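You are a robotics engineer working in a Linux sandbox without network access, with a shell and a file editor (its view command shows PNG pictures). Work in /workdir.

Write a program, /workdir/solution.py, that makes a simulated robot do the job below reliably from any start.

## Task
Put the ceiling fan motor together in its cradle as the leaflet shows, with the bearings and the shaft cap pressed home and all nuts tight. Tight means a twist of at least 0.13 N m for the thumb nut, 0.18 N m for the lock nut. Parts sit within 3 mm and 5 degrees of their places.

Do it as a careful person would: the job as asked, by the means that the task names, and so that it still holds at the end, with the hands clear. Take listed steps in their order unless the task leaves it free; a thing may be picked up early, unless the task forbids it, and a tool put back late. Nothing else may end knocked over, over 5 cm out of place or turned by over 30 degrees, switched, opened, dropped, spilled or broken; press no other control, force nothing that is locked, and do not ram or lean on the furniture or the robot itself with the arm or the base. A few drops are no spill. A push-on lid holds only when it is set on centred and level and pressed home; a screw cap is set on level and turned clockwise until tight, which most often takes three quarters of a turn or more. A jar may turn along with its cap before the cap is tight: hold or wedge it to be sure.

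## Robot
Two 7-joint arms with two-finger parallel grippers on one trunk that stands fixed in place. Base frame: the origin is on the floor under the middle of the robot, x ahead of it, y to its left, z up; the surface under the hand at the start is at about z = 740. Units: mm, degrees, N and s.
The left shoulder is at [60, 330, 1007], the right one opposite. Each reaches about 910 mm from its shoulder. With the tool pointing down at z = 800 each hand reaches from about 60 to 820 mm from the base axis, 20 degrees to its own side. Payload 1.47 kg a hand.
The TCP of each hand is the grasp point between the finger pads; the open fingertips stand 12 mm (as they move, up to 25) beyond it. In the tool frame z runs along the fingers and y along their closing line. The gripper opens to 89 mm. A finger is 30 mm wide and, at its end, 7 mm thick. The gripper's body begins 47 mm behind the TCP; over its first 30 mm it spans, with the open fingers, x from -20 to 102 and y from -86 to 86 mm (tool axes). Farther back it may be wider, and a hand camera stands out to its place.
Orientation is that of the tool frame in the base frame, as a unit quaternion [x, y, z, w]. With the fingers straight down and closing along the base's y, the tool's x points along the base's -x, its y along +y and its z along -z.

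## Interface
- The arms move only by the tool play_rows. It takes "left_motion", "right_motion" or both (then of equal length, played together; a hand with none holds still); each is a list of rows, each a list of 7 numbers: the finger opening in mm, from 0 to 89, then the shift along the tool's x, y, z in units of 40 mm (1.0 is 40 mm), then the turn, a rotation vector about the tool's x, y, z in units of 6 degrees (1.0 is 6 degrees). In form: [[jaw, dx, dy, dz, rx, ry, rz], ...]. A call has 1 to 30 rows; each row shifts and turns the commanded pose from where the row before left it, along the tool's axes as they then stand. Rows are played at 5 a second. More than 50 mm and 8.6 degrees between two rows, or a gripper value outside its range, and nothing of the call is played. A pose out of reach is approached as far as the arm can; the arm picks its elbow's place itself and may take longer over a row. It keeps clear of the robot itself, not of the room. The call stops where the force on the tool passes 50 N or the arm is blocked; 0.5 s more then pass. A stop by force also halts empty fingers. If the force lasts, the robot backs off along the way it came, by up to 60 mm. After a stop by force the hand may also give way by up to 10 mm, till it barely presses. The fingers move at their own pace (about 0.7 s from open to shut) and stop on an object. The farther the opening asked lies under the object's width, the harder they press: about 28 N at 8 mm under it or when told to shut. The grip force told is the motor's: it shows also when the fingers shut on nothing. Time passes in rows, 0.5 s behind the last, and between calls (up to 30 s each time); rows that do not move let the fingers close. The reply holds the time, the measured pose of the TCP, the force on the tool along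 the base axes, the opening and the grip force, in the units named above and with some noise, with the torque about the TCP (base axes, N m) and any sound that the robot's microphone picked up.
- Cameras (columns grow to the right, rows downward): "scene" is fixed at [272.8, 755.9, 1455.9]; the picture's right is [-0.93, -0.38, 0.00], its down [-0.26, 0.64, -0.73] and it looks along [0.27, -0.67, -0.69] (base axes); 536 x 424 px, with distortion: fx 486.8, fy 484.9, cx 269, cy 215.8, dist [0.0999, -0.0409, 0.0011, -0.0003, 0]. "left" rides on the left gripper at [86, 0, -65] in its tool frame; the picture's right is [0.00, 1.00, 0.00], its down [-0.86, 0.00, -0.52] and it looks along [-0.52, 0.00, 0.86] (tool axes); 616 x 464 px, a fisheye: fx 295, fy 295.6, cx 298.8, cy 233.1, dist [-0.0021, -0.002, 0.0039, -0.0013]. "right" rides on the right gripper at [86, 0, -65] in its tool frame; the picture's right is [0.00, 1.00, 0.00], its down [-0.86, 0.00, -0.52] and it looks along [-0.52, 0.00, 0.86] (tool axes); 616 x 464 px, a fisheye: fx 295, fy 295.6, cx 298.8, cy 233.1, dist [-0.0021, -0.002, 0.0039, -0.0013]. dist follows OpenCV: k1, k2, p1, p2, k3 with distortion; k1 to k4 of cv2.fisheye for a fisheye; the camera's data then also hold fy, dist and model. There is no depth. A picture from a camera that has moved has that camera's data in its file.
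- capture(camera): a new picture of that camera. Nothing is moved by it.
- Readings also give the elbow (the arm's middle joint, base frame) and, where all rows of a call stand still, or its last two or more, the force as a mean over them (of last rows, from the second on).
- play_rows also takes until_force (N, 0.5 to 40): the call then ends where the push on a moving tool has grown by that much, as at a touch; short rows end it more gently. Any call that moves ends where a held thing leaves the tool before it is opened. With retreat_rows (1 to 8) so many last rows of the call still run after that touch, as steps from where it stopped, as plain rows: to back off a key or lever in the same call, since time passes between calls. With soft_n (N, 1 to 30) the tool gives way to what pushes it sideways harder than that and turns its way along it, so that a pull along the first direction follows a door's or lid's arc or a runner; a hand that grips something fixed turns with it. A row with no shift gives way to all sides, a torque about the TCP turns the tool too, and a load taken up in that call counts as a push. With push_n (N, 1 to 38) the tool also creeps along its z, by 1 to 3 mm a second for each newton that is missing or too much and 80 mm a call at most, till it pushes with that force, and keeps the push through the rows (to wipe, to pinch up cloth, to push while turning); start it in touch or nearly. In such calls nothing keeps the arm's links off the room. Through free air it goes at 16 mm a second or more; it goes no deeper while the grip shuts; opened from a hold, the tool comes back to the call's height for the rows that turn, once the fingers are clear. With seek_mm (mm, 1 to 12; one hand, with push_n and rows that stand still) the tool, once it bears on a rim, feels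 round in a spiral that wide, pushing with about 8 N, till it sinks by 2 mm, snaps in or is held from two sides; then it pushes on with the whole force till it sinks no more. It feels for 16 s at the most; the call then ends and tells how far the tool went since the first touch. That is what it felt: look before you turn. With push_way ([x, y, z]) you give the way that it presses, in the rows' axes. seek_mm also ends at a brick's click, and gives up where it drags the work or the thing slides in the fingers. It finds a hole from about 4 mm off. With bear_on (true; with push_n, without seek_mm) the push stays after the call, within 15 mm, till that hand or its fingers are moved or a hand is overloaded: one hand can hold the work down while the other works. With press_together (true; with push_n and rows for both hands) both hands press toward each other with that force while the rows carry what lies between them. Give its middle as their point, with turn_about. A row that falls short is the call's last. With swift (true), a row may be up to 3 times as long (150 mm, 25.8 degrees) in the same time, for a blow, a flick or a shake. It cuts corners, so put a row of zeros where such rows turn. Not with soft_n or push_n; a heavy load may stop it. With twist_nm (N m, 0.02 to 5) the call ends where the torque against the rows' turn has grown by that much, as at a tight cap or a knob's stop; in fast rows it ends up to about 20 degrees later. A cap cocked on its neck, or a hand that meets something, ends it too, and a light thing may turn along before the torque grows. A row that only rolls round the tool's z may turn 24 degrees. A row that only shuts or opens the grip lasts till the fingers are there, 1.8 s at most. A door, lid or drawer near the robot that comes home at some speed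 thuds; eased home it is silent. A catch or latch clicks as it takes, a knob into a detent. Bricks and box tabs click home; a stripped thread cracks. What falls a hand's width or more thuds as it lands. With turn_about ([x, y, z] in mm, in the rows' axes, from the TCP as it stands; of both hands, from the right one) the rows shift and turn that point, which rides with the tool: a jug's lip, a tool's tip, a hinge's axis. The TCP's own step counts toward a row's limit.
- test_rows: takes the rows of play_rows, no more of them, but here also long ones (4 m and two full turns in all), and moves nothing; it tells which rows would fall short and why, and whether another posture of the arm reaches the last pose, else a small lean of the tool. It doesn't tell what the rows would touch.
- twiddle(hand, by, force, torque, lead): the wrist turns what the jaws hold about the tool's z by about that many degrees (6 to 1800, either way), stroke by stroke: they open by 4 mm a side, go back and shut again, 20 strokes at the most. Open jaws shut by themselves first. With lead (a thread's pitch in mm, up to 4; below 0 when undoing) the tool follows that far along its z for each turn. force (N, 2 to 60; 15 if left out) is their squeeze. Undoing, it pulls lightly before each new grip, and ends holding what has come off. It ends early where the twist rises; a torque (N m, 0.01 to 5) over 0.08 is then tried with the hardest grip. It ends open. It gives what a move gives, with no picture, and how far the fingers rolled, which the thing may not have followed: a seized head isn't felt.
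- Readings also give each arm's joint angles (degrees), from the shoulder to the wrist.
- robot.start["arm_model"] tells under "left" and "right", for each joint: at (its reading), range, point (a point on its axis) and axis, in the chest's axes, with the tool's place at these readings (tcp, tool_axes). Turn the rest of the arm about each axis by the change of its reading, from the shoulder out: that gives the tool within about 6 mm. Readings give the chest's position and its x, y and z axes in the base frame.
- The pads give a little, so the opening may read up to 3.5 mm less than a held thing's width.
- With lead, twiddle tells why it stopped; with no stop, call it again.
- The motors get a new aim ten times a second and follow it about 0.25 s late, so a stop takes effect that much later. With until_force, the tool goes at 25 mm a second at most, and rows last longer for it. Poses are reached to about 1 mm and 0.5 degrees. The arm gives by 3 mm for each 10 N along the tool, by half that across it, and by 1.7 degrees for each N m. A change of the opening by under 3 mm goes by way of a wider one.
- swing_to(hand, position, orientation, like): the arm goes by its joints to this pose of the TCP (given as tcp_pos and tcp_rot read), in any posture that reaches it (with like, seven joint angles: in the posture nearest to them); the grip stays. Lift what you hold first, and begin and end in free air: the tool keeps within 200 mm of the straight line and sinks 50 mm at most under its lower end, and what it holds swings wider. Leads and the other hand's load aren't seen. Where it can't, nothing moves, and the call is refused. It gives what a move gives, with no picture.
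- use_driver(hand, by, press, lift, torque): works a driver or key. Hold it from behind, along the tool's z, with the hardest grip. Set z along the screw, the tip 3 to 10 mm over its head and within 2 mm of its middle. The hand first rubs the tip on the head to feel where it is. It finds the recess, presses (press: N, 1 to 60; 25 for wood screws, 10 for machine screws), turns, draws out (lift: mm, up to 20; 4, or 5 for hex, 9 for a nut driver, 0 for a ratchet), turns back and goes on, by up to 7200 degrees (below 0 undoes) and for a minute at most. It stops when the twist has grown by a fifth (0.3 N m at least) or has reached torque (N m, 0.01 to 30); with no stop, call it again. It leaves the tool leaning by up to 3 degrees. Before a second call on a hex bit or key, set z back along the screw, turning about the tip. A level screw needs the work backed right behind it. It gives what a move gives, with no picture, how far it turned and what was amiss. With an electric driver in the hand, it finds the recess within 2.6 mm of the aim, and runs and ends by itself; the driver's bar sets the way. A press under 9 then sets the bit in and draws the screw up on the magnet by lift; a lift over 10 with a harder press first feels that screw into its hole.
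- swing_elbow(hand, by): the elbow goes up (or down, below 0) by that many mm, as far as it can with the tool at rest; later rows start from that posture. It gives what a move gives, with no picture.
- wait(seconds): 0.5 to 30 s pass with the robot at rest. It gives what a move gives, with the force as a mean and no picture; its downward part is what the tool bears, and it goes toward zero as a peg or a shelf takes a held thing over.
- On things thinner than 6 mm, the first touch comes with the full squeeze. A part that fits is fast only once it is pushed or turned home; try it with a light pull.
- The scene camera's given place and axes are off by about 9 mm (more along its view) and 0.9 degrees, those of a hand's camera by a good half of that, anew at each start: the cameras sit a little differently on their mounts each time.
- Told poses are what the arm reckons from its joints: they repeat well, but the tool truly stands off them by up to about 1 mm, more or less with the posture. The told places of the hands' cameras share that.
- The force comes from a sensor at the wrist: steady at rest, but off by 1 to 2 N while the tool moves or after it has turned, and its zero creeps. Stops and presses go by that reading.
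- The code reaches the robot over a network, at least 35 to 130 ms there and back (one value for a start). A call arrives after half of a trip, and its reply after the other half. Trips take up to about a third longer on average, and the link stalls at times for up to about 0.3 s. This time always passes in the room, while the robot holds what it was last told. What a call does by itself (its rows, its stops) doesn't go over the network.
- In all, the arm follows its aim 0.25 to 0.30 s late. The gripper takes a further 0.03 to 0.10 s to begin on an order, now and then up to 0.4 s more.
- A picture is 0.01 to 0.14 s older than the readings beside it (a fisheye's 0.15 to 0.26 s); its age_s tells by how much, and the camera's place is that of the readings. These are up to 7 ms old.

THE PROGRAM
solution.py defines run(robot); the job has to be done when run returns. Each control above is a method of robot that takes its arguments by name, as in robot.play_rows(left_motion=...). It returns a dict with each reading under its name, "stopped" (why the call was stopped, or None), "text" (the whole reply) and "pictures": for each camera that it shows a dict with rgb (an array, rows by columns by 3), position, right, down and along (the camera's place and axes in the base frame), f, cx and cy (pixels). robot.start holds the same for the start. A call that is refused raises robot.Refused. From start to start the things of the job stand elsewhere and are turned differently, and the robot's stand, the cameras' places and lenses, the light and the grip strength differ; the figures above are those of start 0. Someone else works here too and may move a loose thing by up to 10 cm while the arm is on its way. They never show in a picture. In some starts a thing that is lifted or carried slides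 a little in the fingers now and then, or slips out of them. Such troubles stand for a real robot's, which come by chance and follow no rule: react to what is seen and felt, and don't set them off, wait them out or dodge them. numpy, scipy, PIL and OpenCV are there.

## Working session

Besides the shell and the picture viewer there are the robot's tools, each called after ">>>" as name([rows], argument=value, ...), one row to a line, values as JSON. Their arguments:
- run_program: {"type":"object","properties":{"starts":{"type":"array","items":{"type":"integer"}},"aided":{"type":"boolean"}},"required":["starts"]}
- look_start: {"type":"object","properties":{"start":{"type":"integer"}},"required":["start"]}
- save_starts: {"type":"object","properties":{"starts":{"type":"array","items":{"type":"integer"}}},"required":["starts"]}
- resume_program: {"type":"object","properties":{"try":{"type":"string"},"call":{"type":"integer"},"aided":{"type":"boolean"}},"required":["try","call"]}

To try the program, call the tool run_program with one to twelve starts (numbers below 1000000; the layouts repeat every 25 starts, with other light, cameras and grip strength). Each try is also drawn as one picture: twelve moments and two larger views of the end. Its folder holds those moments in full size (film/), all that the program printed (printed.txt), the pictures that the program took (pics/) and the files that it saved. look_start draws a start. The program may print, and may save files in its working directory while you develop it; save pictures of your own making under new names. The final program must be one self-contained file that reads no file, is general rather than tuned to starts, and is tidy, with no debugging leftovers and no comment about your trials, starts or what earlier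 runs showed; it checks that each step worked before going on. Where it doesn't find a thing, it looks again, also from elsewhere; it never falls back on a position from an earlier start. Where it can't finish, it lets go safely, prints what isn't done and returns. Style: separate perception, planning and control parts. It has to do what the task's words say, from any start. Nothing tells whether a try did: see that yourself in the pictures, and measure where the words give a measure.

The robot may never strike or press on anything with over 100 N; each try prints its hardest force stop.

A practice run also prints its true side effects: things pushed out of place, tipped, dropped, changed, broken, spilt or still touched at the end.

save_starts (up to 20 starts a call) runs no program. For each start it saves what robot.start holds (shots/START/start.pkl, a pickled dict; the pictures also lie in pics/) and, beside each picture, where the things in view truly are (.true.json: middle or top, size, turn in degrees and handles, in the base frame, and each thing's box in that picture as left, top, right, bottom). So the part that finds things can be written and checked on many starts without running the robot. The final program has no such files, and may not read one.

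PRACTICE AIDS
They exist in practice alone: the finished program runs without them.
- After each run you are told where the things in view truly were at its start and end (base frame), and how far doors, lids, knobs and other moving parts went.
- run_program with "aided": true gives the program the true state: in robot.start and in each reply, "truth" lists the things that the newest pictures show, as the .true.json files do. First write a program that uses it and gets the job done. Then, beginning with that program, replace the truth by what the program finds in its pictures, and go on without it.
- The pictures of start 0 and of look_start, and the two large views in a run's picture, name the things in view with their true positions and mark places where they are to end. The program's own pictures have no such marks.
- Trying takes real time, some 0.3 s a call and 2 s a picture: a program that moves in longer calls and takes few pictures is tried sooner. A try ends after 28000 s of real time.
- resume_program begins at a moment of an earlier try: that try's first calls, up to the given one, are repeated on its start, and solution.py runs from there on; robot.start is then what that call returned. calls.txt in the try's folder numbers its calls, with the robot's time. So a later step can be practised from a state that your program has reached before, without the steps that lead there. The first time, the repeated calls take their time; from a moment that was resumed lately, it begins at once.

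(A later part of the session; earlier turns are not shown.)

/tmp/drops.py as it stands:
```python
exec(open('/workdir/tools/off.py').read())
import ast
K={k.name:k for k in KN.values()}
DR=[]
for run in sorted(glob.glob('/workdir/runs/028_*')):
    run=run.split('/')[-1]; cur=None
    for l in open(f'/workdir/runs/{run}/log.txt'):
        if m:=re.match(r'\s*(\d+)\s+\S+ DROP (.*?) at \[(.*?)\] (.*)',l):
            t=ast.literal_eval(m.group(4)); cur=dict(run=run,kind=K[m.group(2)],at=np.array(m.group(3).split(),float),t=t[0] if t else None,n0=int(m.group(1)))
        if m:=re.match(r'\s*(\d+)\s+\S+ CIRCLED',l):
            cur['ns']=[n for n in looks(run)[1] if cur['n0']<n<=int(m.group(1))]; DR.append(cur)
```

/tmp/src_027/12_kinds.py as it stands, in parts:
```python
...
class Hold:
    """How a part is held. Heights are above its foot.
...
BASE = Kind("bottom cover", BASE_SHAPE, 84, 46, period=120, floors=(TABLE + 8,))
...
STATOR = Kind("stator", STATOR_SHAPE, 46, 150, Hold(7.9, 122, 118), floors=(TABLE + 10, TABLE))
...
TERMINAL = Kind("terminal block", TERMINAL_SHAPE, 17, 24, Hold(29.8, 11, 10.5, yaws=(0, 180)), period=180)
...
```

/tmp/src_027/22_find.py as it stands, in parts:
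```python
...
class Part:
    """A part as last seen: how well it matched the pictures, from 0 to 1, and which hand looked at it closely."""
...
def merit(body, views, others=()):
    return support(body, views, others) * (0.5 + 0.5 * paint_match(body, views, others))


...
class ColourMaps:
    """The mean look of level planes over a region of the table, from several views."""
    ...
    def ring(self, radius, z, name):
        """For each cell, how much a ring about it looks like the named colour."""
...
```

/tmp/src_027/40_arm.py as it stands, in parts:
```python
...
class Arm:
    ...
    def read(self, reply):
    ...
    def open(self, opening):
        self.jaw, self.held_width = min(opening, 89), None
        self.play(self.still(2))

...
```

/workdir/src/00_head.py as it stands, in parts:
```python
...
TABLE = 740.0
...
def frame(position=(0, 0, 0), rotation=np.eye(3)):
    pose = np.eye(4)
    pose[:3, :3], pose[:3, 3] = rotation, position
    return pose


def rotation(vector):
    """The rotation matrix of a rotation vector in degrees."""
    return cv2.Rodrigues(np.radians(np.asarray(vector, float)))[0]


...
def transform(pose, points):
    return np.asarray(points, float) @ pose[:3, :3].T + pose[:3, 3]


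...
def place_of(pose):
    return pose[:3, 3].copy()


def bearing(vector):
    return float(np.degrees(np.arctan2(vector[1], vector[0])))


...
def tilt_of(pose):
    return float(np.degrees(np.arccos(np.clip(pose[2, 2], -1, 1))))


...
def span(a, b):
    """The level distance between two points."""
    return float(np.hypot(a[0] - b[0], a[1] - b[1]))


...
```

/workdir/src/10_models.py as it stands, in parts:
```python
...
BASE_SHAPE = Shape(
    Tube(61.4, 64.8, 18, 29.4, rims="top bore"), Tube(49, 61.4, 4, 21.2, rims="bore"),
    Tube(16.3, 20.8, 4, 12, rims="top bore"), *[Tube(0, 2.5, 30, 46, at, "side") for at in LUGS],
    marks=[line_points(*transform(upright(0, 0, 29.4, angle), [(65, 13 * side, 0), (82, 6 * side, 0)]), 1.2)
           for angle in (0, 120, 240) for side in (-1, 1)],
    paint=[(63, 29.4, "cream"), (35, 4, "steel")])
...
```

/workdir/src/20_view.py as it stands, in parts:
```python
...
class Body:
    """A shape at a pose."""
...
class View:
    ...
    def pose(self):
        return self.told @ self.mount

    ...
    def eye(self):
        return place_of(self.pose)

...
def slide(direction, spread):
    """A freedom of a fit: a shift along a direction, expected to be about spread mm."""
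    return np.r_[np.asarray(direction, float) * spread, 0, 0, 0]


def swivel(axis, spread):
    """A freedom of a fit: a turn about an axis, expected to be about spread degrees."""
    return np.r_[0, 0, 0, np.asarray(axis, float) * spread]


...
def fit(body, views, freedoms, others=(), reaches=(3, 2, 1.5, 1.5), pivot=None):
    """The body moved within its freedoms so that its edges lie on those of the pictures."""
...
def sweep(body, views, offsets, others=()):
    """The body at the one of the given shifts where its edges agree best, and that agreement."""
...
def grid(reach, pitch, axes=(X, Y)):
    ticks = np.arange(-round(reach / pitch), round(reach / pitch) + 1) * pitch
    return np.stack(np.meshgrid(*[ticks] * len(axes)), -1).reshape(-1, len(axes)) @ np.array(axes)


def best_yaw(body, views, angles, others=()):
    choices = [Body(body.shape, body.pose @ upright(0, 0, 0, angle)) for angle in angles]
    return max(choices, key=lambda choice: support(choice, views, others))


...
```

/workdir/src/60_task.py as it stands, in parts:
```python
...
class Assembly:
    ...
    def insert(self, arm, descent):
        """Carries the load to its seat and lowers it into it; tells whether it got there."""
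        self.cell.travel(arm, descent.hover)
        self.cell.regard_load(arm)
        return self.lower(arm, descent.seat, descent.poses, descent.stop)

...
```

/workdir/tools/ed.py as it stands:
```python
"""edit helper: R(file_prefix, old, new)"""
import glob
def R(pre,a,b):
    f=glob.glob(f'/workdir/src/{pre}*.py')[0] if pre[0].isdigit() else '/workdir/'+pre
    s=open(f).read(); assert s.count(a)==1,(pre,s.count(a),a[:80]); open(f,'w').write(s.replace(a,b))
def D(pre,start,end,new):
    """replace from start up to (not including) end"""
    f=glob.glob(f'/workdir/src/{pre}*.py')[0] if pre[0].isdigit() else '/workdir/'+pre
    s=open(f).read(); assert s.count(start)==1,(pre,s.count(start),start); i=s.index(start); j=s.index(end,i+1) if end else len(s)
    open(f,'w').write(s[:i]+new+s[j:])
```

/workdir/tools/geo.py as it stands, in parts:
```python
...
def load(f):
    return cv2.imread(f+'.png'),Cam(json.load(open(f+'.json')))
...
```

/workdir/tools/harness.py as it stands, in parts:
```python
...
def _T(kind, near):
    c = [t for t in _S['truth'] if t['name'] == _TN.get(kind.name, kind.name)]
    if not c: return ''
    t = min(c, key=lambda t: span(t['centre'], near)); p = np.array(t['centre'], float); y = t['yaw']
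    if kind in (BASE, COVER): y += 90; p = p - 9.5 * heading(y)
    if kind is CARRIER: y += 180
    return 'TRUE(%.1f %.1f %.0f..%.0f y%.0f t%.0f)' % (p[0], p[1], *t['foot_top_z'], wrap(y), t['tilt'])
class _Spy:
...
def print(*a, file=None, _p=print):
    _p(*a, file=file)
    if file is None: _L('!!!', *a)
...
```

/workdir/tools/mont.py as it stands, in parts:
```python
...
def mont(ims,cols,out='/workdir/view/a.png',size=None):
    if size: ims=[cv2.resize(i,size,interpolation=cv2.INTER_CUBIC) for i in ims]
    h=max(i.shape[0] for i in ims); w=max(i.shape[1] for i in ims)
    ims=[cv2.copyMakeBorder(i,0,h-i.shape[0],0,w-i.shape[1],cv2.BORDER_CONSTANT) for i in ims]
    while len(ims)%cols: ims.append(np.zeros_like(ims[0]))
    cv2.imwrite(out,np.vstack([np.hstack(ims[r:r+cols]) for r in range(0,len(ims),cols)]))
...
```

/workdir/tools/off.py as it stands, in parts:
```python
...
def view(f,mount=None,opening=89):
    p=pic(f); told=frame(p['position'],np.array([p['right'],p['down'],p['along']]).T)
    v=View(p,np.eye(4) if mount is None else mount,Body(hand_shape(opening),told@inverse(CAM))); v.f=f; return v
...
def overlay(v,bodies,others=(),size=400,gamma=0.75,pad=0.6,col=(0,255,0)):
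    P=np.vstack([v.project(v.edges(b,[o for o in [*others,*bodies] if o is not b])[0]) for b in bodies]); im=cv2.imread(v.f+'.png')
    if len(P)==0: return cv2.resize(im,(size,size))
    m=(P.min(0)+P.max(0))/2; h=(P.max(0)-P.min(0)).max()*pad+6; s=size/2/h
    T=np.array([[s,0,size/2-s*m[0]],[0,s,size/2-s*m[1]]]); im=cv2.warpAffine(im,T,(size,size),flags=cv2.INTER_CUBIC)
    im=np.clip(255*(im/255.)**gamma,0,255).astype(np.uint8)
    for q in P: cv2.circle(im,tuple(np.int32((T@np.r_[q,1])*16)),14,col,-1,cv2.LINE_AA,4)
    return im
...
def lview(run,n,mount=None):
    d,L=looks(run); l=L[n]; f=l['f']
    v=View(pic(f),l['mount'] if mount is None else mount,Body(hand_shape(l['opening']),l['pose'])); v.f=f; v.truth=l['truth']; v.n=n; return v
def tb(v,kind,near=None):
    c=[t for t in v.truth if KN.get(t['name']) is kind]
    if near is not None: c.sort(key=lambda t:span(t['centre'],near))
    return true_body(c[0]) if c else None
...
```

View /workdir/view/a.png

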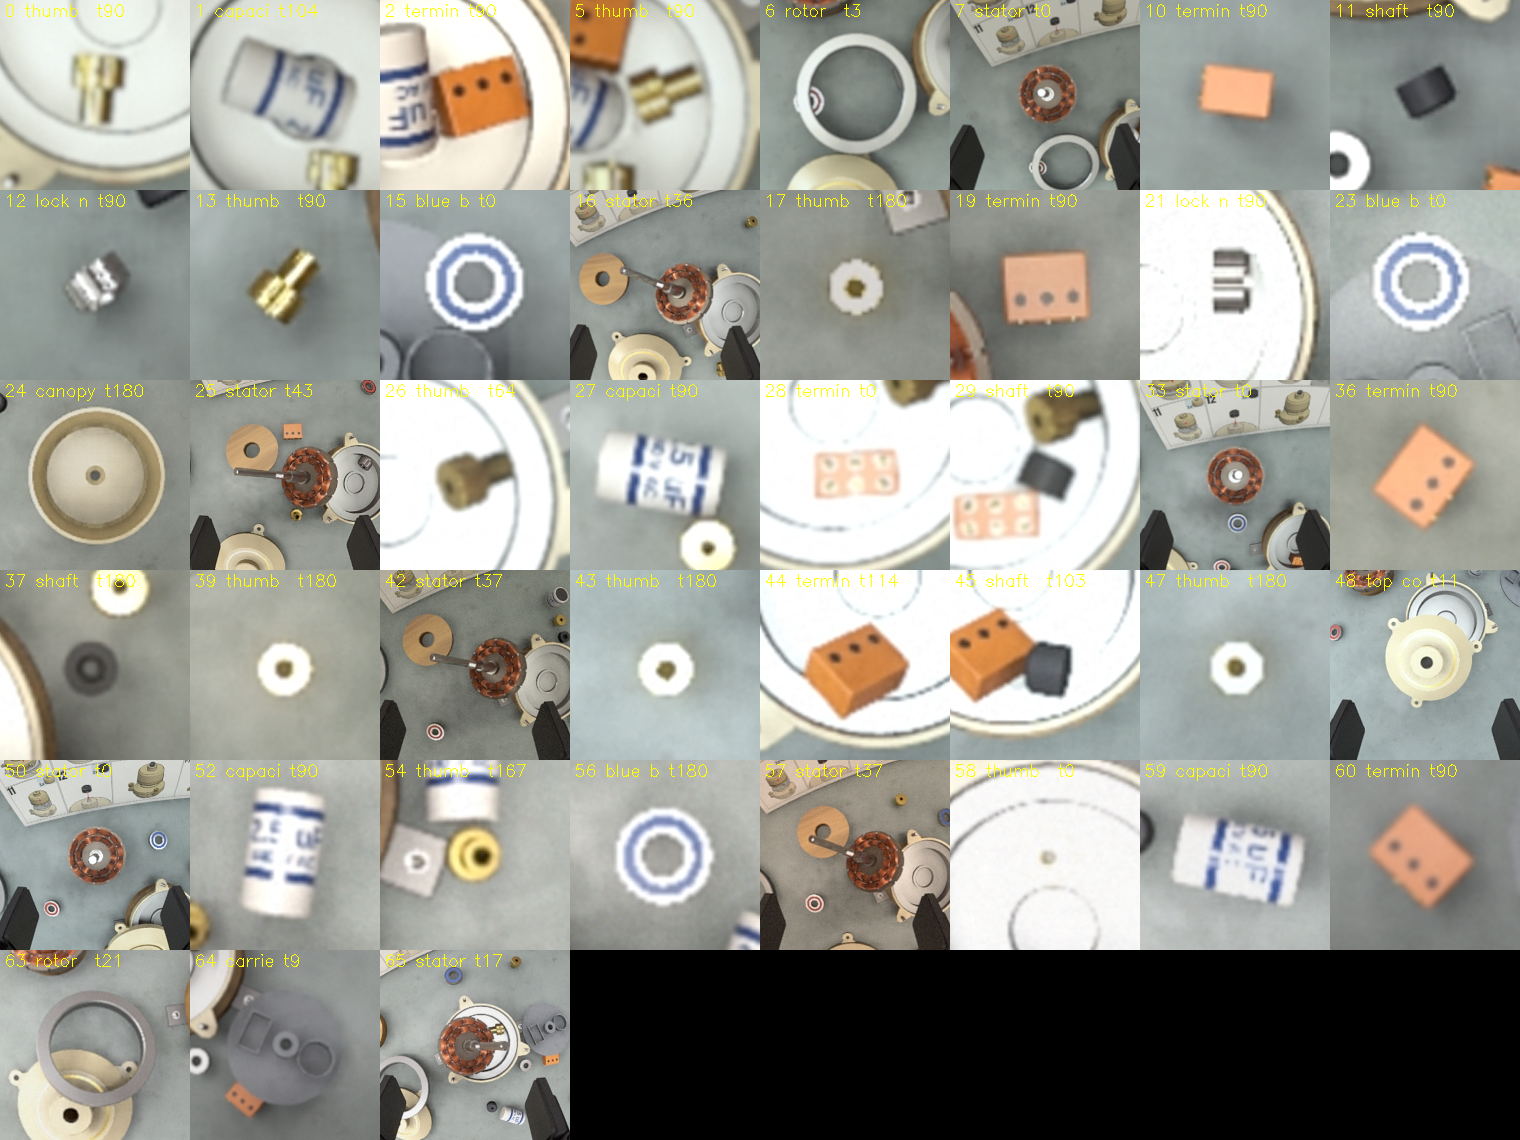

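```bash
cd /workdir && cat > src/23_stray.py <<'E'


# ======================================================================================
# Perception: a part that has fallen and may lie any way
# ======================================================================================

ANY_WAY = [slide(axis, 6) for axis in np.eye(3)] + [swivel(axis, 12) for axis in np.eye(3)]


def attitude(azimuth, tilt, roll=0.0):
    """A rotation that tilts z toward an azimuth. Without roll about that z, the y axis stays level."""
    return rotation(Z * azimuth) @ rotation(Y * tilt) @ rotation(Z * roll)


def attitudes(kind):
    """Rotations that cover the ways a kind of part can come to lie."""
    step, boxy = 18 if kind.radius < 30 else 11, kind is TERMINAL
    for tilt in np.arange(0, kind.tumble + 1, step):
        count = round(360 / step * (1 if boxy else np.sin(np.radians(tilt)))) or 1
        for azimuth, roll in product(np.arange(count) * 360 / count, (0, 90) if boxy and tilt % 180 else (0,)):
            yield attitude(azimuth, tilt, roll)


def spots_like(kind, views, region, known):
    """The (score, point) where the views agree on a patch of a kind's colours, or on a small thing on the bare table."""
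    maps, found = ColourMaps(views, region), []
    radius, _, colour = kind.shape.paint[0]
    around, levels = np.hypot(kind.radius, kind.middle) + 7, TABLE + np.arange(8, 125, 9)
    scores = np.array([maps.ring(radius, z, colour) * (1.1 - maps.ring(around, z, colour)) ** 2 for z in levels])
    if kind.radius < 15:
        odd = (1 - maps.ring(6, levels[0], "table")) * maps.ring(around, TABLE, "table") * (maps.ring(6, levels[0], "any") > 0.8)
        scores[0] = np.maximum(scores[0], 0.7 * odd)
    tops = (scores == ndimage.maximum_filter(scores, (7, 9, 9))) & (scores > 0.1)
    for level, row, column in zip(*np.nonzero(tops)):
        point = maps.cells[row, column] + levels[level] * Z
        rivals = [part for part in known if part.kind is kind or part.kind.radius < 20]
        if all(np.linalg.norm(point - part.centre) > part.kind.radius + 12 for part in rivals):
            found.append((float(scores[level, row, column]), point))
    return found


def lying_at(kind, point, views, others):
    """The part that the views show about a point, whichever way it lies."""
    size = 1.5 + kind.radius / 20
    soft, offsets = [view.softened(0.8 * size) for view in views], grid(2 * size + 0.1, size, (X, Y, 1.5 * Z))
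    guesses = [sweep(Body(kind.shape, frame(point - kind.middle * turn[:, 2], turn)), soft, offsets, others, 50)
               for turn in attitudes(kind)]
    found = []
    for body, _ in sorted(guesses, key=lambda guess: -guess[1])[:14]:
        for reaches in ((2.5 * size, 2 * size, 1.5 * size, 3), (3, 2, 1.5, 1.5)):
            body = fit(body, views, ANY_WAY, others, reaches, transform(body.pose, kind.middle * Z))
            if kind.period and kind is not TERMINAL:
                body = best_yaw(body, views, np.arange(0, kind.period, 200 / kind.radius), others)
        found.append(Part(kind, body.pose, merit(body, views, others)))
    best = max(found, key=lambda part: part.merit)
    if not kind.period:
        best.pose = frame(best.place, attitude(bearing(best.pose[:3, 2]), tilt_of(best.pose)))
    return best
E
python3 - <<'E'
import sys; sys.path.insert(0,'/workdir/tools')
from ed import R,D
R('20','''    def project(self, points):''','''    def softened(self, blur):
        """The same view with its edges spread by so many pixels, so that a rough guess meets them."""
        other = copy(self)
        other.field = cv2.GaussianBlur(self.field, (0, 0), blur) * np.float32(np.hypot(1, blur))
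        return other

    def project(self, points):''')
R('20','def sweep(body, views, offsets, others=()):','def sweep(body, views, offsets, others=(), most=160):')
R('20','len(points) // 160','len(points) // most')
R('22','''        return place_of(self.pose)
''','''        return place_of(self.pose)

    @property
    def centre(self):
        return transform(self.pose, self.kind.middle * Z)
''')
R('12','''    """A kind of part. period is the turn after which it looks the same, 0 if it is round."""''','''    """A kind of part.

    period: the turn after which it looks the same, 0 if it is round. floors: the heights that it
    may stand at. tumble: the greatest tilt at which it is looked for after a fall.
    """''')
R('12','''    floors: tuple = (TABLE,)
''','''    floors: tuple = (TABLE,)
    tumble: float = 44.0

    @property
    def middle(self):
        """The height of the middle of its bulk."""
        return min(self.height / 2, 30)
''')
R('12','Hold(31.9, 5, 2.5))','Hold(31.9, 5, 2.5), tumble=90)')
R('12','Hold(34, 5, 2, leans=(38,)))','Hold(34, 5, 2, leans=(38,)), tumble=90)')
R('12','Hold(19.2, 13, 9))','Hold(19.2, 13, 9), tumble=180)')
R('12','Hold(23.5, 4, 2))','Hold(23.5, 4, 2), tumble=90)')
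R('12','yaws=(0, 180)), period=180)','yaws=(0, 180)), period=180, tumble=180)')
R('12','Hold(26.4, 29, 27))','Hold(26.4, 29, 27), tumble=180)')
R('12','Hold(19.9, 4, 2.5))','Hold(19.9, 4, 2.5), tumble=180)')
R('12','''COLOURS = {
''','''COLOURS = {
    "any": ((-9, 9),) * 3,
''')
E
cat > /tmp/a6.py <<'E'
exec(open('/tmp/drops.py').read())
from multiprocessing import Pool
cv2.setNumThreads(1)
def one(i):
    x=DR[i]; t=x['t']; k=x['kind']; vs=[lview(x['run'],n) for n in x['ns']]; c=np.array(t['centre'],float); t0=time.process_time()
    base=tb(vs[0],BASE) or Body(BASE_SHAPE,pickle.load(open(f"/workdir/runs/{x['run']}/state0.pkl",'rb'))['built'][0][1])
    w=90 if k is STATOR else 30
    sp=spots_like(k,vs,((c[0]-w-k.radius-30,c[0]+w+k.radius+30),(c[1]-w-k.radius-30,c[1]+w+k.radius+30)),[])
    sp=sorted([s for s in sp if span(s[1],c)<w],key=lambda s:-s[0])
    if not sp: return '%d %s t%d NO SPOT'%(i,k.name[:8],t['tilt']),None
    p=lying_at(k,sp[0][1],vs,[base]); cc=transform(p.pose,k.height/2*Z)
    s='%d %s t%d: spot %.2f %s/%d -> t%.0f m%.2f err %s %.0fs'%(i,k.name[:8],t['tilt'],sp[0][0],np.round(sp[0][1]-p.centre).astype(int),len(sp),tilt_of(p.pose),p.merit,np.round(cc-c).astype(int),time.process_time()-t0)
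    bad=abs(tilt_of(p.pose)-t['tilt'])>8 or np.linalg.norm(cc-c)>4
    return s+(' <<<' if bad else ''),lab(overlay(vs[1],[p.body],size=190,pad=.75),'%d t%d/%d'%(i,t['tilt'],tilt_of(p.pose)))
sel=[i for i,x in enumerate(DR) if x['t'] and x['ns'] and (x['t']['tilt']>2 or x['t']['foot_top_z'][0]>742 or i in(8,9,3,4)) and i not in (7,33,50,24)]
if len(sys.argv)>1: sel=[i for i in sel if DR[i]['kind'].name[:4] in sys.argv[1:] or str(i) in sys.argv[1:]]
with Pool(2) as pool: res=pool.map(one,sel,1)
for s,_ in sorted(res,key=lambda r:r[0].split()[1]): print(s)
mont([im for _,im in res if im is not None],8)
E
time python3 /tmp/a6.py
```

```text
15 blue bea t0: spot 0.77 [-1  1  0]/4 -> t5 m0.69 err [1 0 0] 2s
23 blue bea t0: spot 0.80 [ 0 -1  9]/2 -> t1 m0.71 err [0 2 0] 2s
56 blue bea t180: spot 0.76 [1 0 2]/5 -> t2 m0.69 err [0 0 1] 2s <<<
1 capacito t104: spot 0.38 [ 4 -5 -9]/1 -> t174 m0.18 err [-2 -8 -4] 3s <<<
9 capacito t0: spot 0.75 [ 0  1 21]/1 -> t1 m0.56 err [1 1 1] 3s
27 capacito t90: spot 0.59 [ 2  3 -4]/1 -> t89 m0.32 err [ 0  1 -1] 3s
52 capacito t90: spot 0.63 [-2 -3 -6]/1 -> t92 m0.36 err [0 1 0] 3s
59 capacito t90: spot 0.62 [ 3 -4 -6]/1 -> t89 m0.37 err [-2 -1  0] 3s
64 carrier t9: spot 0.66 [-1  2  1]/1 -> t10 m0.55 err [0 0 0] 22s
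4 lock nut t0: spot 0.66 [-2 -2  1]/1 -> t2 m0.61 err [-1 -1  0] 2s
12 lock nut t90: spot 0.79 [0 0 5]/1 -> t37 m0.29 err [0 0 1] 2s <<<
21 lock nut t90: spot 0.32 [ 1 -5 18]/3 -> t94 m0.41 err [ 26  -1 -33] 2s <<<
6 rotor ri t3: spot 0.91 [-2 -1 11]/2 -> t3 m0.80 err [ 2 -2  0] 2s
63 rotor ri t21: spot 0.87 [-1  0  8]/1 -> t21 m0.66 err [-2  0 -1] 2s
3 shaft ca t0: spot 1.17 [-1  1  1]/2 -> t0 m0.77 err [ 0 -2  0] 2s
11 shaft ca t90: spot 1.12 [1 0 2]/1 -> t23 m0.45 err [ 1 -1 -3] 2s <<<
29 shaft ca t90: spot 0.92 [ 1 -2  6]/2 -> t35 m0.31 err [-2  1 -2] 2s <<<
37 shaft ca t180: spot 1.03 [1 1 9]/4 -> t2 m0.67 err [-2  1  1] 2s <<<
45 shaft ca t103: spot 1.03 [1 0 4]/2 -> t7 m0.36 err [-2 -1  2] 2s <<<
16 stator t36: spot 1.02 [-6  3 -3]/10 -> t36 m0.44 err [-1  1  0] 4s
25 stator t43: spot 0.97 [ -5   1 -14]/7 -> t40 m0.31 err [ 1 -2  1] 4s
42 stator t37: spot 0.98 [ 2 -4 -4]/10 -> t37 m0.39 err [ 0 -2  1] 4s
57 stator t37: spot 1.01 [ 3 -3 -3]/9 -> t40 m0.34 err [ 3  3 -1] 3s <<<
65 stator t17: spot 1.08 [ 4 -3  4]/9 -> t20 m0.31 err [-1 -4 -1] 4s <<<
2 terminal t90: spot 1.16 [-4 -2 -8]/1 -> t24 m0.36 err [ 2 -3  1] 4s <<<
10 terminal t90: spot 1.16 [ 0  4 -6]/1 -> t90 m0.42 err [ 1  0 -1] 4s
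19 terminal t90: spot 0.84 [ 4 -2  9]/2 -> t24 m0.36 err [0 0 0] 4s <<<
28 terminal t0: spot 0.61 [ 1 -1 10]/1 -> t2 m0.40 err [ 0 -1  1] 4s
36 terminal t90: spot 0.85 [-1 -2  1]/3 -> t93 m0.49 err [-1  0 -1] 4s
44 terminal t114: spot 1.15 [-3  1  6]/1 -> t113 m0.38 err [-2  0 -2] 4s
60 terminal t90: spot 0.87 [ 3 -6  0]/3 -> t95 m0.42 err [-2  1  0] 4s
0 thumb nu t90: spot 0.83 [-4  3 -3]/1 -> t169 m0.17 err [ 9 -7  7] 2s <<<
5 thumb nu t90: spot 1.11 [1 4 5]/1 -> t97 m0.22 err [ 1 -2 -1] 3s
8 thumb nu t0: spot 0.88 [-1 -2  5]/1 -> t2 m0.54 err [0 1 0] 2s
13 thumb nu t90: spot 1.13 [-5  2 -2]/2 -> t88 m0.28 err [1 0 0] 3s
17 thumb nu t180: spot 0.82 [ 3  2 -5]/3 -> t171 m0.42 err [-1  0  1] 3s <<<
26 thumb nu t64: spot 1.06 [0 6 2]/2 -> t64 m0.37 err [-1 -1  1] 3s
39 thumb nu t180: spot 0.85 [1 2 8]/2 -> t4 m0.41 err [ -2   0 -12] 2s <<<
43 thumb nu t180: spot 0.85 [ 0 -1 -5]/3 -> t178 m0.43 err [-1  0  1] 2s
47 thumb nu t180: spot 0.86 [-3 -1 -5]/1 -> t177 m0.47 err [-1  0  1] 3s
54 thumb nu t167: spot 0.66 [ 1 -1 14]/1 -> t11 m0.35 err [  1   3 -11] 2s <<<
58 thumb nu t0: spot 0.88 [ 0  0 10]/1 -> t1 m0.45 err [-1 -1  1] 2s
48 top cove t11: spot 1.13 [-6  3  9]/2 -> t11 m0.65 err [ 6 -6  2] 19s <<<
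real	1m35.182s
user	2m47.097s
sys	0m1.102s
```

```bash
cd /workdir && ls -la . src tools && wc -l src/*.py && cat src/00_head.py src/10_models.py src/12_kinds.py
```

```text
.:
total 140
drwxr-xr-x 10 agent agent  4096 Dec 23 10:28 .
drwxr-xr-x 22 root  root   4096 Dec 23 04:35 ..
drwxr-xr-x  2 agent agent  4096 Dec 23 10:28 __pycache__
drwxr-xr-x  2 agent agent  4096 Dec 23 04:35 pics
drwxr-xr-x 67 agent agent  4096 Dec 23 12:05 runs
drwxr-xr-x 27 agent agent  4096 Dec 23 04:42 shots
-rw-r--r--  1 agent agent 99296 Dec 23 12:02 solution.py
drwxr-xr-x  2 agent agent  4096 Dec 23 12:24 src
drwxr-xr-x  3 agent agent  4096 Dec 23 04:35 start0
drwxr-xr-x  2 agent agent  4096 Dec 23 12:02 tools
drwxr-xr-x  2 agent agent  4096 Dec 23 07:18 view

src:
total 124
drwxr-xr-x  2 agent agent  4096 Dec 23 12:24 .
drwxr-xr-x 10 agent agent  4096 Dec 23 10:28 ..
-rw-r--r--  1 agent agent  2958 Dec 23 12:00 00_head.py
-rw-r--r--  1 agent agent  8836 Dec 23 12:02 10_models.py
-rw-r--r--  1 agent agent  4580 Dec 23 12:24 12_kinds.py
-rw-r--r--  1 agent agent 13768 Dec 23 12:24 20_view.py
-rw-r--r--  1 agent agent  8560 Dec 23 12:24 22_find.py
-rw-r--r--  1 agent agent  3246 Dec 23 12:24 23_stray.py
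-rw-r--r--  1 agent agent  2563 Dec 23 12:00 24_track.py
-rw-r--r--  1 agent agent 16731 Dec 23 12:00 30_plan.py
-rw-r--r--  1 agent agent  6949 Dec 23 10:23 40_arm.py
-rw-r--r--  1 agent agent 11842 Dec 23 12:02 50_cell.py
-rw-r--r--  1 agent agent 14940 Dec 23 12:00 60_task.py

tools:
total 76
drwxr-xr-x  2 agent agent 4096 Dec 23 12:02 .
drwxr-xr-x 10 agent agent 4096 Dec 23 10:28 ..
-rw-r--r--  1 agent agent  737 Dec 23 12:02 build.py
-rw-r--r--  1 agent agent 3255 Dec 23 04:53 circ.py
-rw-r--r--  1 agent agent  599 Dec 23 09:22 ed.py
-rw-r--r--  1 agent agent  295 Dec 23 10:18 exp.py
-rw-r--r--  1 agent agent 4038 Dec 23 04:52 geo.py
-rw-r--r--  1 agent agent 6141 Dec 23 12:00 harness.py
-rwxr-xr-x  1 agent agent  124 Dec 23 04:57 last.sh
-rw-r--r--  1 agent agent  713 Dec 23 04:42 lay.py
-rw-r--r--  1 agent agent 8364 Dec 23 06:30 lib0.py
-rw-r--r--  1 agent agent  797 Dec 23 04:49 mont.py
-rw-r--r--  1 agent agent 3713 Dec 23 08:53 off.py
-rwxr-xr-x  1 agent agent  514 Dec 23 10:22 seg.sh
-rw-r--r--  1 agent agent 1860 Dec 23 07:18 tune.py
-rw-r--r--  1 agent agent 2174 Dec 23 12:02 x_drop.py
  109 src/00_head.py
  181 src/10_models.py
  120 src/12_kinds.py
  265 src/20_view.py
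  182 src/22_find.py
   58 src/23_stray.py
   51 src/24_track.py
  300 src/30_plan.py
  148 src/40_arm.py
  270 src/50_cell.py
  315 src/60_task.py
 1999 total
"""Assembles the ceiling fan motor in its cradle, in the order of the leaflet.

Lengths are in mm, angles in degrees, forces in N. A pose is a 4 x 4 matrix in the base frame.
The file runs from the models over perception, planning and control to the task itself.
"""
import re
from contextlib import suppress
from copy import copy
from dataclasses import dataclass
from functools import cached_property, lru_cache
from itertools import chain, product

import cv2
import numpy as np
from scipy import ndimage
from scipy.spatial.transform import Rotation

X, Y, Z = np.eye(3)
TABLE = 740.0
SIDES = {"left": 1, "right": -1}


# ======================================================================================
# Geometry
# ======================================================================================

def frame(position=(0, 0, 0), rotation=np.eye(3)):
    pose = np.eye(4)
    pose[:3, :3], pose[:3, 3] = rotation, position
    return pose


def rotation(vector):
    """The rotation matrix of a rotation vector in degrees."""
    return cv2.Rodrigues(np.radians(np.asarray(vector, float)))[0]


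def rotation_vector(matrix):
    return Rotation.from_matrix(matrix[:3, :3]).as_rotvec(degrees=True)


def upright(x, y, z, yaw=0.0):
    return frame((x, y, z), rotation(Z * yaw))


def inverse(pose):
    return frame(-pose[:3, 3] @ pose[:3, :3], pose[:3, :3].T)


def transform(pose, points):
    return np.asarray(points, float) @ pose[:3, :3].T + pose[:3, 3]


def shifted(pose, offset):
    return frame(offset) @ pose


def turned(pose, vector, pivot):
    """The pose turned by a rotation vector about a point, both in the base frame."""
    matrix = rotation(vector)
    return frame(pivot - matrix @ pivot, matrix) @ pose


def place_of(pose):
    return pose[:3, 3].copy()


def bearing(vector):
    return float(np.degrees(np.arctan2(vector[1], vector[0])))


def heading(angle):
    return np.array([np.cos(np.radians(angle)), np.sin(np.radians(angle)), 0.0])


def yaw_of(pose):
    return bearing(pose[:3, 0])


def tilt_of(pose):
    return float(np.degrees(np.arccos(np.clip(pose[2, 2], -1, 1))))


def wrap(angle, period=360.0):
    return (angle + period / 2) % period - period / 2


def span(a, b):
    """The level distance between two points."""
    return float(np.hypot(a[0] - b[0], a[1] - b[1]))


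def unit(vectors):
    return vectors / (np.linalg.norm(vectors, axis=-1, keepdims=True) + 1e-12)


def raised(pose, height):
    return shifted(pose, height * Z)


def pointing_down(yaw, lean=0.0):
    """A tool rotation with a level closing line. The lean lifts the camera and points the fingers its way."""
    return rotation(Z * yaw) @ rotation(Y * (180 + lean))


def hand_yaw(pose):
    """The part of a tool's rotation that is a turn about the vertical, as pointing_down takes it."""
    turn = pose[:3, :3] @ pointing_down(0).T
    return float(np.degrees(np.arctan2(turn[1, 0] - turn[0, 1], turn[0, 0] + turn[1, 1])))


# ======================================================================================
# Models: the shapes of the parts and of the hand
# ======================================================================================

def circle_points(radius, z, centre=(0, 0), pitch=2.5):
    """Points on a level circle, and its tangents there."""
    angles = np.linspace(0, 2 * np.pi, int(np.clip(2 * np.pi * radius / pitch, 20, 100)), endpoint=False)
    cos, sin, zero = np.cos(angles), np.sin(angles), np.zeros_like(angles)
    return np.c_[centre[0] + radius * cos, centre[1] + radius * sin, z + zero], np.c_[-sin, cos, zero]


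def line_points(a, b, pitch=2.0):
    a, b = np.array(a, float), np.array(b, float)
    count = max(2, int(np.linalg.norm(b - a) / pitch))
    return a + np.outer((np.arange(count) + 0.5) / count, b - a), np.tile(unit(b - a), (count, 1))


@dataclass
class Tube:
    """An upright tube. rims names those that show as edges: top, bore, foot, and the side's outline."""
    bore: float
    radius: float
    low: float
    high: float
    at: tuple = (0.0, 0.0)
    rims: str = "top bore foot side"

    def edges(self):
        circles = (("top", self.radius, self.high), ("bore", self.bore, self.high), ("foot", self.radius, self.low))
        return [circle_points(r, z, self.at) for name, r, z in circles if name in self.rims and r > 0]

    def outline(self, eye):
        distance = span(eye, self.at)
        if "side" not in self.rims or distance < 1.5 * self.radius:
            return []
        middle, half = bearing(eye[:2] - self.at), np.degrees(np.arccos(self.radius / distance))
        feet = [self.radius * heading(middle + sign * half) + (*self.at, 0) for sign in (-1, 1)]
        return [line_points(foot + self.low * Z, foot + self.high * Z) for foot in feet]

    def surface(self, pitch):
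        """Points that cover the underside."""
        radii = np.linspace(0, self.radius, 2 + int(self.radius / pitch))
        return np.vstack([circle_points(radius, self.low, self.at, pitch)[0] for radius in radii])

    def column(self):
        return *self.at, self.bore, self.radius, self.high

    def hides(self, points, rays, slack):
        ends = (np.array([[self.low + slack], [self.high - slack]]) - points[:, 2]) / rays[:, 2]
        first, last = np.maximum(ends.min(0), 0), np.minimum(ends.max(0), 1)
        start, way = points[:, :2] - self.at, rays[:, :2]
        nearest = np.clip(-(start * way).sum(1) / (way * way).sum(1), first, last)
        inner, *outer = (np.linalg.norm(start + t[:, None] * way, axis=1) for t in (nearest, first, last))
        in_wall = np.maximum(*outer) > self.bore + slack if self.bore else True
        return (first < last) & (inner < self.radius - slack) & in_wall


@dataclass
class Box:
    """A box along the axes. rims names the edges that show: those of the top and the upright ones."""
    low: tuple
    high: tuple
    rims: str = "top side"

    def edges(self):
        (x0, y0, z0), (x1, y1, z1) = self.low, self.high
        corners = [(x0, y0), (x1, y0), (x1, y1), (x0, y1)]
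        top = [line_points((*corners[i - 1], z1), (*corners[i], z1)) for i in range(4)]
        sides = [line_points((*corner, z0), (*corner, z1)) for corner in corners]
        return top * ("top" in self.rims) + sides * ("side" in self.rims)

    def outline(self, eye):
        return []

    def surface(self, pitch):
        ticks = [np.linspace(a, b, 2 + int((b - a) / pitch)) for a, b in zip(self.low, self.high)]
        points = np.stack(np.meshgrid(*ticks), -1).reshape(-1, 3)
        return points[(np.isclose(points, self.low) | np.isclose(points, self.high)).any(1)]

    def column(self):
        return *np.add(self.low, self.high)[:2] / 2, 0, span(self.low, self.high) / 2, self.high[2]

    def hides(self, points, rays, slack):
        ends = np.array([np.add(self.low, slack) - points, np.subtract(self.high, slack) - points]) / rays
        return np.maximum(ends.min(0).max(1), 0) < np.minimum(ends.max(0).min(1), 1)


class Shape:
    """Solids, further edges drawn on them, and rings (radius, z, colour) of what they look like."""

    def __init__(self, *solids, marks=(), paint=()):
        self.solids, self.paint = solids, paint
        self.marks = list(marks)

    @cached_property
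    def fixed(self):
        return [edge for solid in self.solids for edge in solid.edges()] + self.marks

    def edges(self, eye):
        pieces = self.fixed + [line for solid in self.solids for line in solid.outline(eye)]
        return np.vstack([piece[0] for piece in pieces]), np.vstack([piece[1] for piece in pieces])

    def hides(self, points, eye, slack):
        rays = eye - points + 1e-6
        return np.any([solid.hides(points, rays, slack) for solid in self.solids], axis=0)


def rings(*pairs):
    return [circle_points(radius, z) for radius, z in pairs]


def rectangle(x0, x1, y0, y1, z):
    return Box((x0, y0, z), (x1, y1, z), "top").edges()


LUG_RADIUS = 75.0
LUGS = [tuple(LUG_RADIUS * heading(angle)[:2]) for angle in (0, 120, 240)]
HOLDER_RADIUS = 28.3

BASE_SHAPE = Shape(
    Tube(61.4, 64.8, 18, 29.4, rims="top bore"), Tube(49, 61.4, 4, 21.2, rims="bore"),
    Tube(16.3, 20.8, 4, 12, rims="top bore"), *[Tube(0, 2.5, 30, 46, at, "side") for at in LUGS],
    marks=[line_points(*transform(upright(0, 0, 29.4, angle), [(65, 13 * side, 0), (82, 6 * side, 0)]), 1.2)
           for angle in (0, 120, 240) for side in (-1, 1)],
    paint=[(63, 29.4, "cream"), (35, 4, "steel")])
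RED_SHAPE = Shape(Tube(6.2, 15.9, 0.7, 9.7), marks=rings((9, 10), (13, 10)), paint=[(11, 10, "red")])
RING_SHAPE = Shape(Tube(47.1, 59.7, 1.2, 15.7), paint=[(53.5, 16, "steel")])
STATOR_SHAPE = Shape(
    Tube(0, 6, 0, 12.5, rims=""), Tube(0, 46, 12.8, 30.4), Tube(0, 7.4, 32, 68.7, rims="top side"),
    Tube(0, 5, 68, 96, rims="side"), Tube(0, 3.9, 96, 149.3, rims="side"),
    marks=rings((41.5, 34.5), (21.5, 33), (3.2, 149.8)), paint=[(32, 36, "copper")])
SHAFT_TIP_SHAPE = Shape(Tube(0, 3.9, -24, -0.7, rims="side"), marks=rings((3.2, -0.2)))
BLUE_SHAPE = Shape(Tube(7.65, 17.4, 0.8, 10.7), marks=rings((10, 11), (14.6, 11)), paint=[(12.3, 11, "blue")])
COVER_SHAPE = Shape(
    Tube(0, 64.4, 0, 12, rims="top"), Tube(0, 52, 12, 18, rims=""), Tube(0, 40, 18, 25, rims=""),
    Tube(0, 21.2, 25, 39), *[Tube(2.9, 8.7, 0, 5.7, at, "top bore") for at in LUGS],
    marks=rings((35.6, 25), (39.1, 25), (7.5, 40.3)), paint=[(14, 40, "cream"), (30, 25, "cream"), (52, 19, "cream")])
THUMB_SHAPE = Shape(Tube(0, 6, 0.2, 13, rims="foot side"), Tube(2.4, 9.5, 12.8, 24.8),
                    paint=[(6, 25, "brass"), (9.5, 18, "brass")])
CARRIER_SHAPE = Shape(
    Tube(0, 51.8, 0, 3.3, rims="top"), Tube(5, 11, 3.5, 16.2), Tube(14.3, 15.9, 3.5, 11.3, (-HOLDER_RADIUS, 0), "top bore foot"),
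    marks=rectangle(19.6, 37.1, -15.8, 15.8, 10.3) + rectangle(18.3, 38.4, -17.1, 17.1, 10.3), paint=[(48, 3, "slate")])
LOCK_SHAPE = Shape(Tube(4.8, 11.7, 1, 13.6), paint=[(8.5, 14, "steel"), (11.7, 7, "shaded steel")])
TERMINAL_SHAPE = Shape(Box((-8, -15, 0), (8, 15, 24)), marks=rectangle(-8, 8, -15, 15, 0.2), paint=[(6, 24, "orange")])
CAPACITOR_SHAPE = Shape(Tube(0, 13.5, 0, 44.6), marks=rings((11.8, 45), (13.5, 36.3), (13.5, 12)),
                        paint=[(7, 45, "black")])
CANOPY_SHAPE = Shape(
    Tube(0, 50, 0, 47.5), Tube(0, 45.6, 47.5, 53.4, rims="top"), Tube(0, 17.6, 53.2, 67.5), marks=rings((4.2, 69.2)),
    paint=[(11, 69, "cream"), (32, 53, "cream"), (50, 28, "cream")])
CAP_SHAPE = Shape(Tube(0, 9.7, 0.6, 12.6), paint=[(6, 14, "black"), (9.7, 7, "black")])


def fingertip(opening):
    """How far the fingertips stand beyond the TCP; they swing on an arc as they open."""
    return np.sqrt(56.0 ** 2 - ((opening - 17) / 2) ** 2) - 30.9


def finger_boxes(opening):
    tip, half, knuckle = fingertip(opening), opening / 2, 58.4 + 0.31 * opening
    links = ((15, half, half + 7.5, tip - 18, tip), (15, half, half + 10, tip - 38, tip - 18),
             (16, half, half + 22, tip - 55, tip - 38), (17, max(0.6 * half, 12), knuckle, -80, tip - 55))
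    return [Box((-wide, low, near), (wide, high, far)) for wide, inner, outer, near, far in links
            for low, high in ((inner, outer), (-outer, -inner))]


PALM = Box((-25, -55, -120), (38, 55, -47))
HAND_FITTINGS = (Box((75, -20, -95), (112, 20, -58)), Box((36, -15, -122), (95, 15, -95)),
                 Box((-62, -35, -115), (-25, 35, -75)), Box((-42, -42, -260), (42, 42, -120)))


def hand_shape(opening):
    """What of the hand its own camera sees, in the tool frame."""
    return Shape(PALM, *finger_boxes(opening))


@lru_cache(maxsize=None)
def hand_points(opening, pitch):
    """Points on the surface of the hand, in the tool frame."""
    return np.vstack([box.surface(pitch) for box in (PALM, *finger_boxes(opening), *HAND_FITTINGS)])


LEANS = (0, 15, 28, 40)


@dataclass
class Hold:
    """How a part is held. Heights are above its foot.

    width: the opening on it. contact: where the pads' contact should begin. lowest: the lowest
    a fingertip may go. aside: how far the held wall lies off the axis, along the closing line.
    yaws: the hand's yaws in the part's frame, if they aren't free.
    """
    width: float
    contact: float
    lowest: float
    leans: tuple = LEANS
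    aside: float = 0.0
    yaws: tuple = ()


@dataclass(eq=False)
class Kind:
    """A kind of part.

    period: the turn after which it looks the same, 0 if it is round. floors: the heights that it
    may stand at. tumble: the greatest tilt at which it is looked for after a fall.
    """
    name: str
    shape: Shape
    radius: float
    height: float
    hold: Hold = None
    period: float = 0.0
    floors: tuple = (TABLE,)
    tumble: float = 44.0

    @property
    def middle(self):
        """The height of the middle of its bulk."""
        return min(self.height / 2, 30)


BASE = Kind("bottom cover", BASE_SHAPE, 84, 46, period=120, floors=(TABLE + 8,))
RED = Kind("red bearing", RED_SHAPE, 16, 10, Hold(31.9, 5, 2.5), tumble=90)
RING = Kind("rotor ring", RING_SHAPE, 60, 16, Hold(14.9, 3, 2, aside=53.5))
STATOR = Kind("stator", STATOR_SHAPE, 46, 150, Hold(7.9, 122, 118), floors=(TABLE + 10, TABLE))
BLUE = Kind("blue bearing", BLUE_SHAPE, 17.5, 11, Hold(34, 5, 2, leans=(38,)), tumble=90)
COVER = Kind("top cover", COVER_SHAPE, 84, 40, Hold(43.5, 30.5, 27.2, leans=(38,)), period=120)
THUMB = Kind("thumb nut", THUMB_SHAPE, 10, 25, Hold(19.2, 13, 9), tumble=180)
CARRIER = Kind("carrier", CARRIER_SHAPE, 52, 16, Hold(21, 8, 5.5, yaws=(0, 180)), period=360)
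LOCK = Kind("lock nut", LOCK_SHAPE, 12, 14, Hold(23.5, 4, 2), tumble=90)
TERMINAL = Kind("terminal block", TERMINAL_SHAPE, 17, 24, Hold(29.8, 11, 10.5, yaws=(0, 180)), period=180, tumble=180)
CAPACITOR = Kind("capacitor", CAPACITOR_SHAPE, 13.5, 45, Hold(26.4, 29, 27), tumble=180)
CANOPY = Kind("canopy", CANOPY_SHAPE, 51, 69, Hold(35.5, 56, 55.3))
CAP = Kind("shaft cap", CAP_SHAPE, 10, 14, Hold(19.9, 4, 2.5), tumble=180)


@dataclass
class Thread:
    """How a nut is tightened: the twist to reach in N m, and the fingertips' height above its foot at home."""
    pitch: float
    torque: float
    tips: float


THREADS = {THUMB: Thread(0.8, 0.18, 18), LOCK: Thread(1.5, 0.24, 4)}

# How the nearly shut fingertips stand on the parts that are pressed home.
PRESSES = {RED: Hold(10, 10, 10, leans=(0,)), BLUE: Hold(20, 11, 11, leans=(38,)), CAP: Hold(4, 14, 14, leans=(0,))}


@dataclass(eq=False)
class Seat:
    """Where a part belongs: by which part it is placed, where in that one's frame, and at what height.

    The heights are those of the foot above the table. rest: where it lies once let go. entry: where it
    first meets its seat or the shaft. stop: what it has to get under while held. home: where it ends.
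    """
    kind: Kind
    on: Kind
    entry: float
    stop: float
    rest: float
    home: float
    at: tuple = (0.0, 0.0)
    over_shaft: bool = False


SEATS = (
    Seat(RED, BASE, 21, 17.3, 12, 12),
    Seat(RING, BASE, 39, 36.5, 30, 30),
    Seat(STATOR, BASE, 35, 17, 14, 14),
    Seat(BLUE, STATOR, 164, 57, 54, 54, over_shaft=True),
    Seat(COVER, BASE, 136, 41, 38, 38, over_shaft=True),
    *[Seat(THUMB, COVER, 54, 51, 48, 43, at) for at in LUGS],
    Seat(CARRIER, STATOR, 164, 89, 83, 83, over_shaft=True),
    Seat(LOCK, STATOR, 164, 112, 108, 99, over_shaft=True),
    Seat(TERMINAL, CARRIER, 95, 89, 86, 86, (HOLDER_RADIUS, 0)),
    Seat(CAPACITOR, CARRIER, 96, 89, 86, 86, (-HOLDER_RADIUS, 0)),
    Seat(CANOPY, STATOR, 115, 89, 86, 86, over_shaft=True),
    Seat(CAP, CANOPY, 164, 161, 155, 155),
)
CARRIER_YAW = 90.0

# Ranges of log(red / green), log(blue / green) and log(green), each less that of the table.
COLOURS = {
    "any": ((-9, 9),) * 3,
    "table": ((-0.03, 0.03), (-0.03, 0.02), (-0.7, 0.4)),
    "black": ((-0.02, 0.09), (-0.01, 0.10), (-2.5, -0.55)),
    "blue": ((-0.45, -0.05), (0.25, 0.90), (-1.2, 0.1)),
    "brass": ((0.04, 0.33), (-0.80, -0.22), (-1.2, 0.8)),
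    "copper": ((0.35, 0.90), (-0.55, -0.12), (-1.4, 0.0)),
    "cream": ((0.05, 0.16), (-0.26, -0.08), (-0.5, 0.8)),
    "orange": ((0.28, 0.80), (-0.95, -0.30), (-0.7, 0.4)),
    "red": ((0.35, 1.30), (-0.14, 0.05), (-1.4, 0.1)),
    "slate": ((-0.01, 0.04), (0.045, 0.10), (-0.6, 0.25)),
    "steel": ((0.04, 0.20), (-0.02, 0.06), (-0.9, 0.8)),
    "shaded steel": ((-0.04, 0.14), (-0.04, 0.05), (-1.4, -0.2)),
}
```

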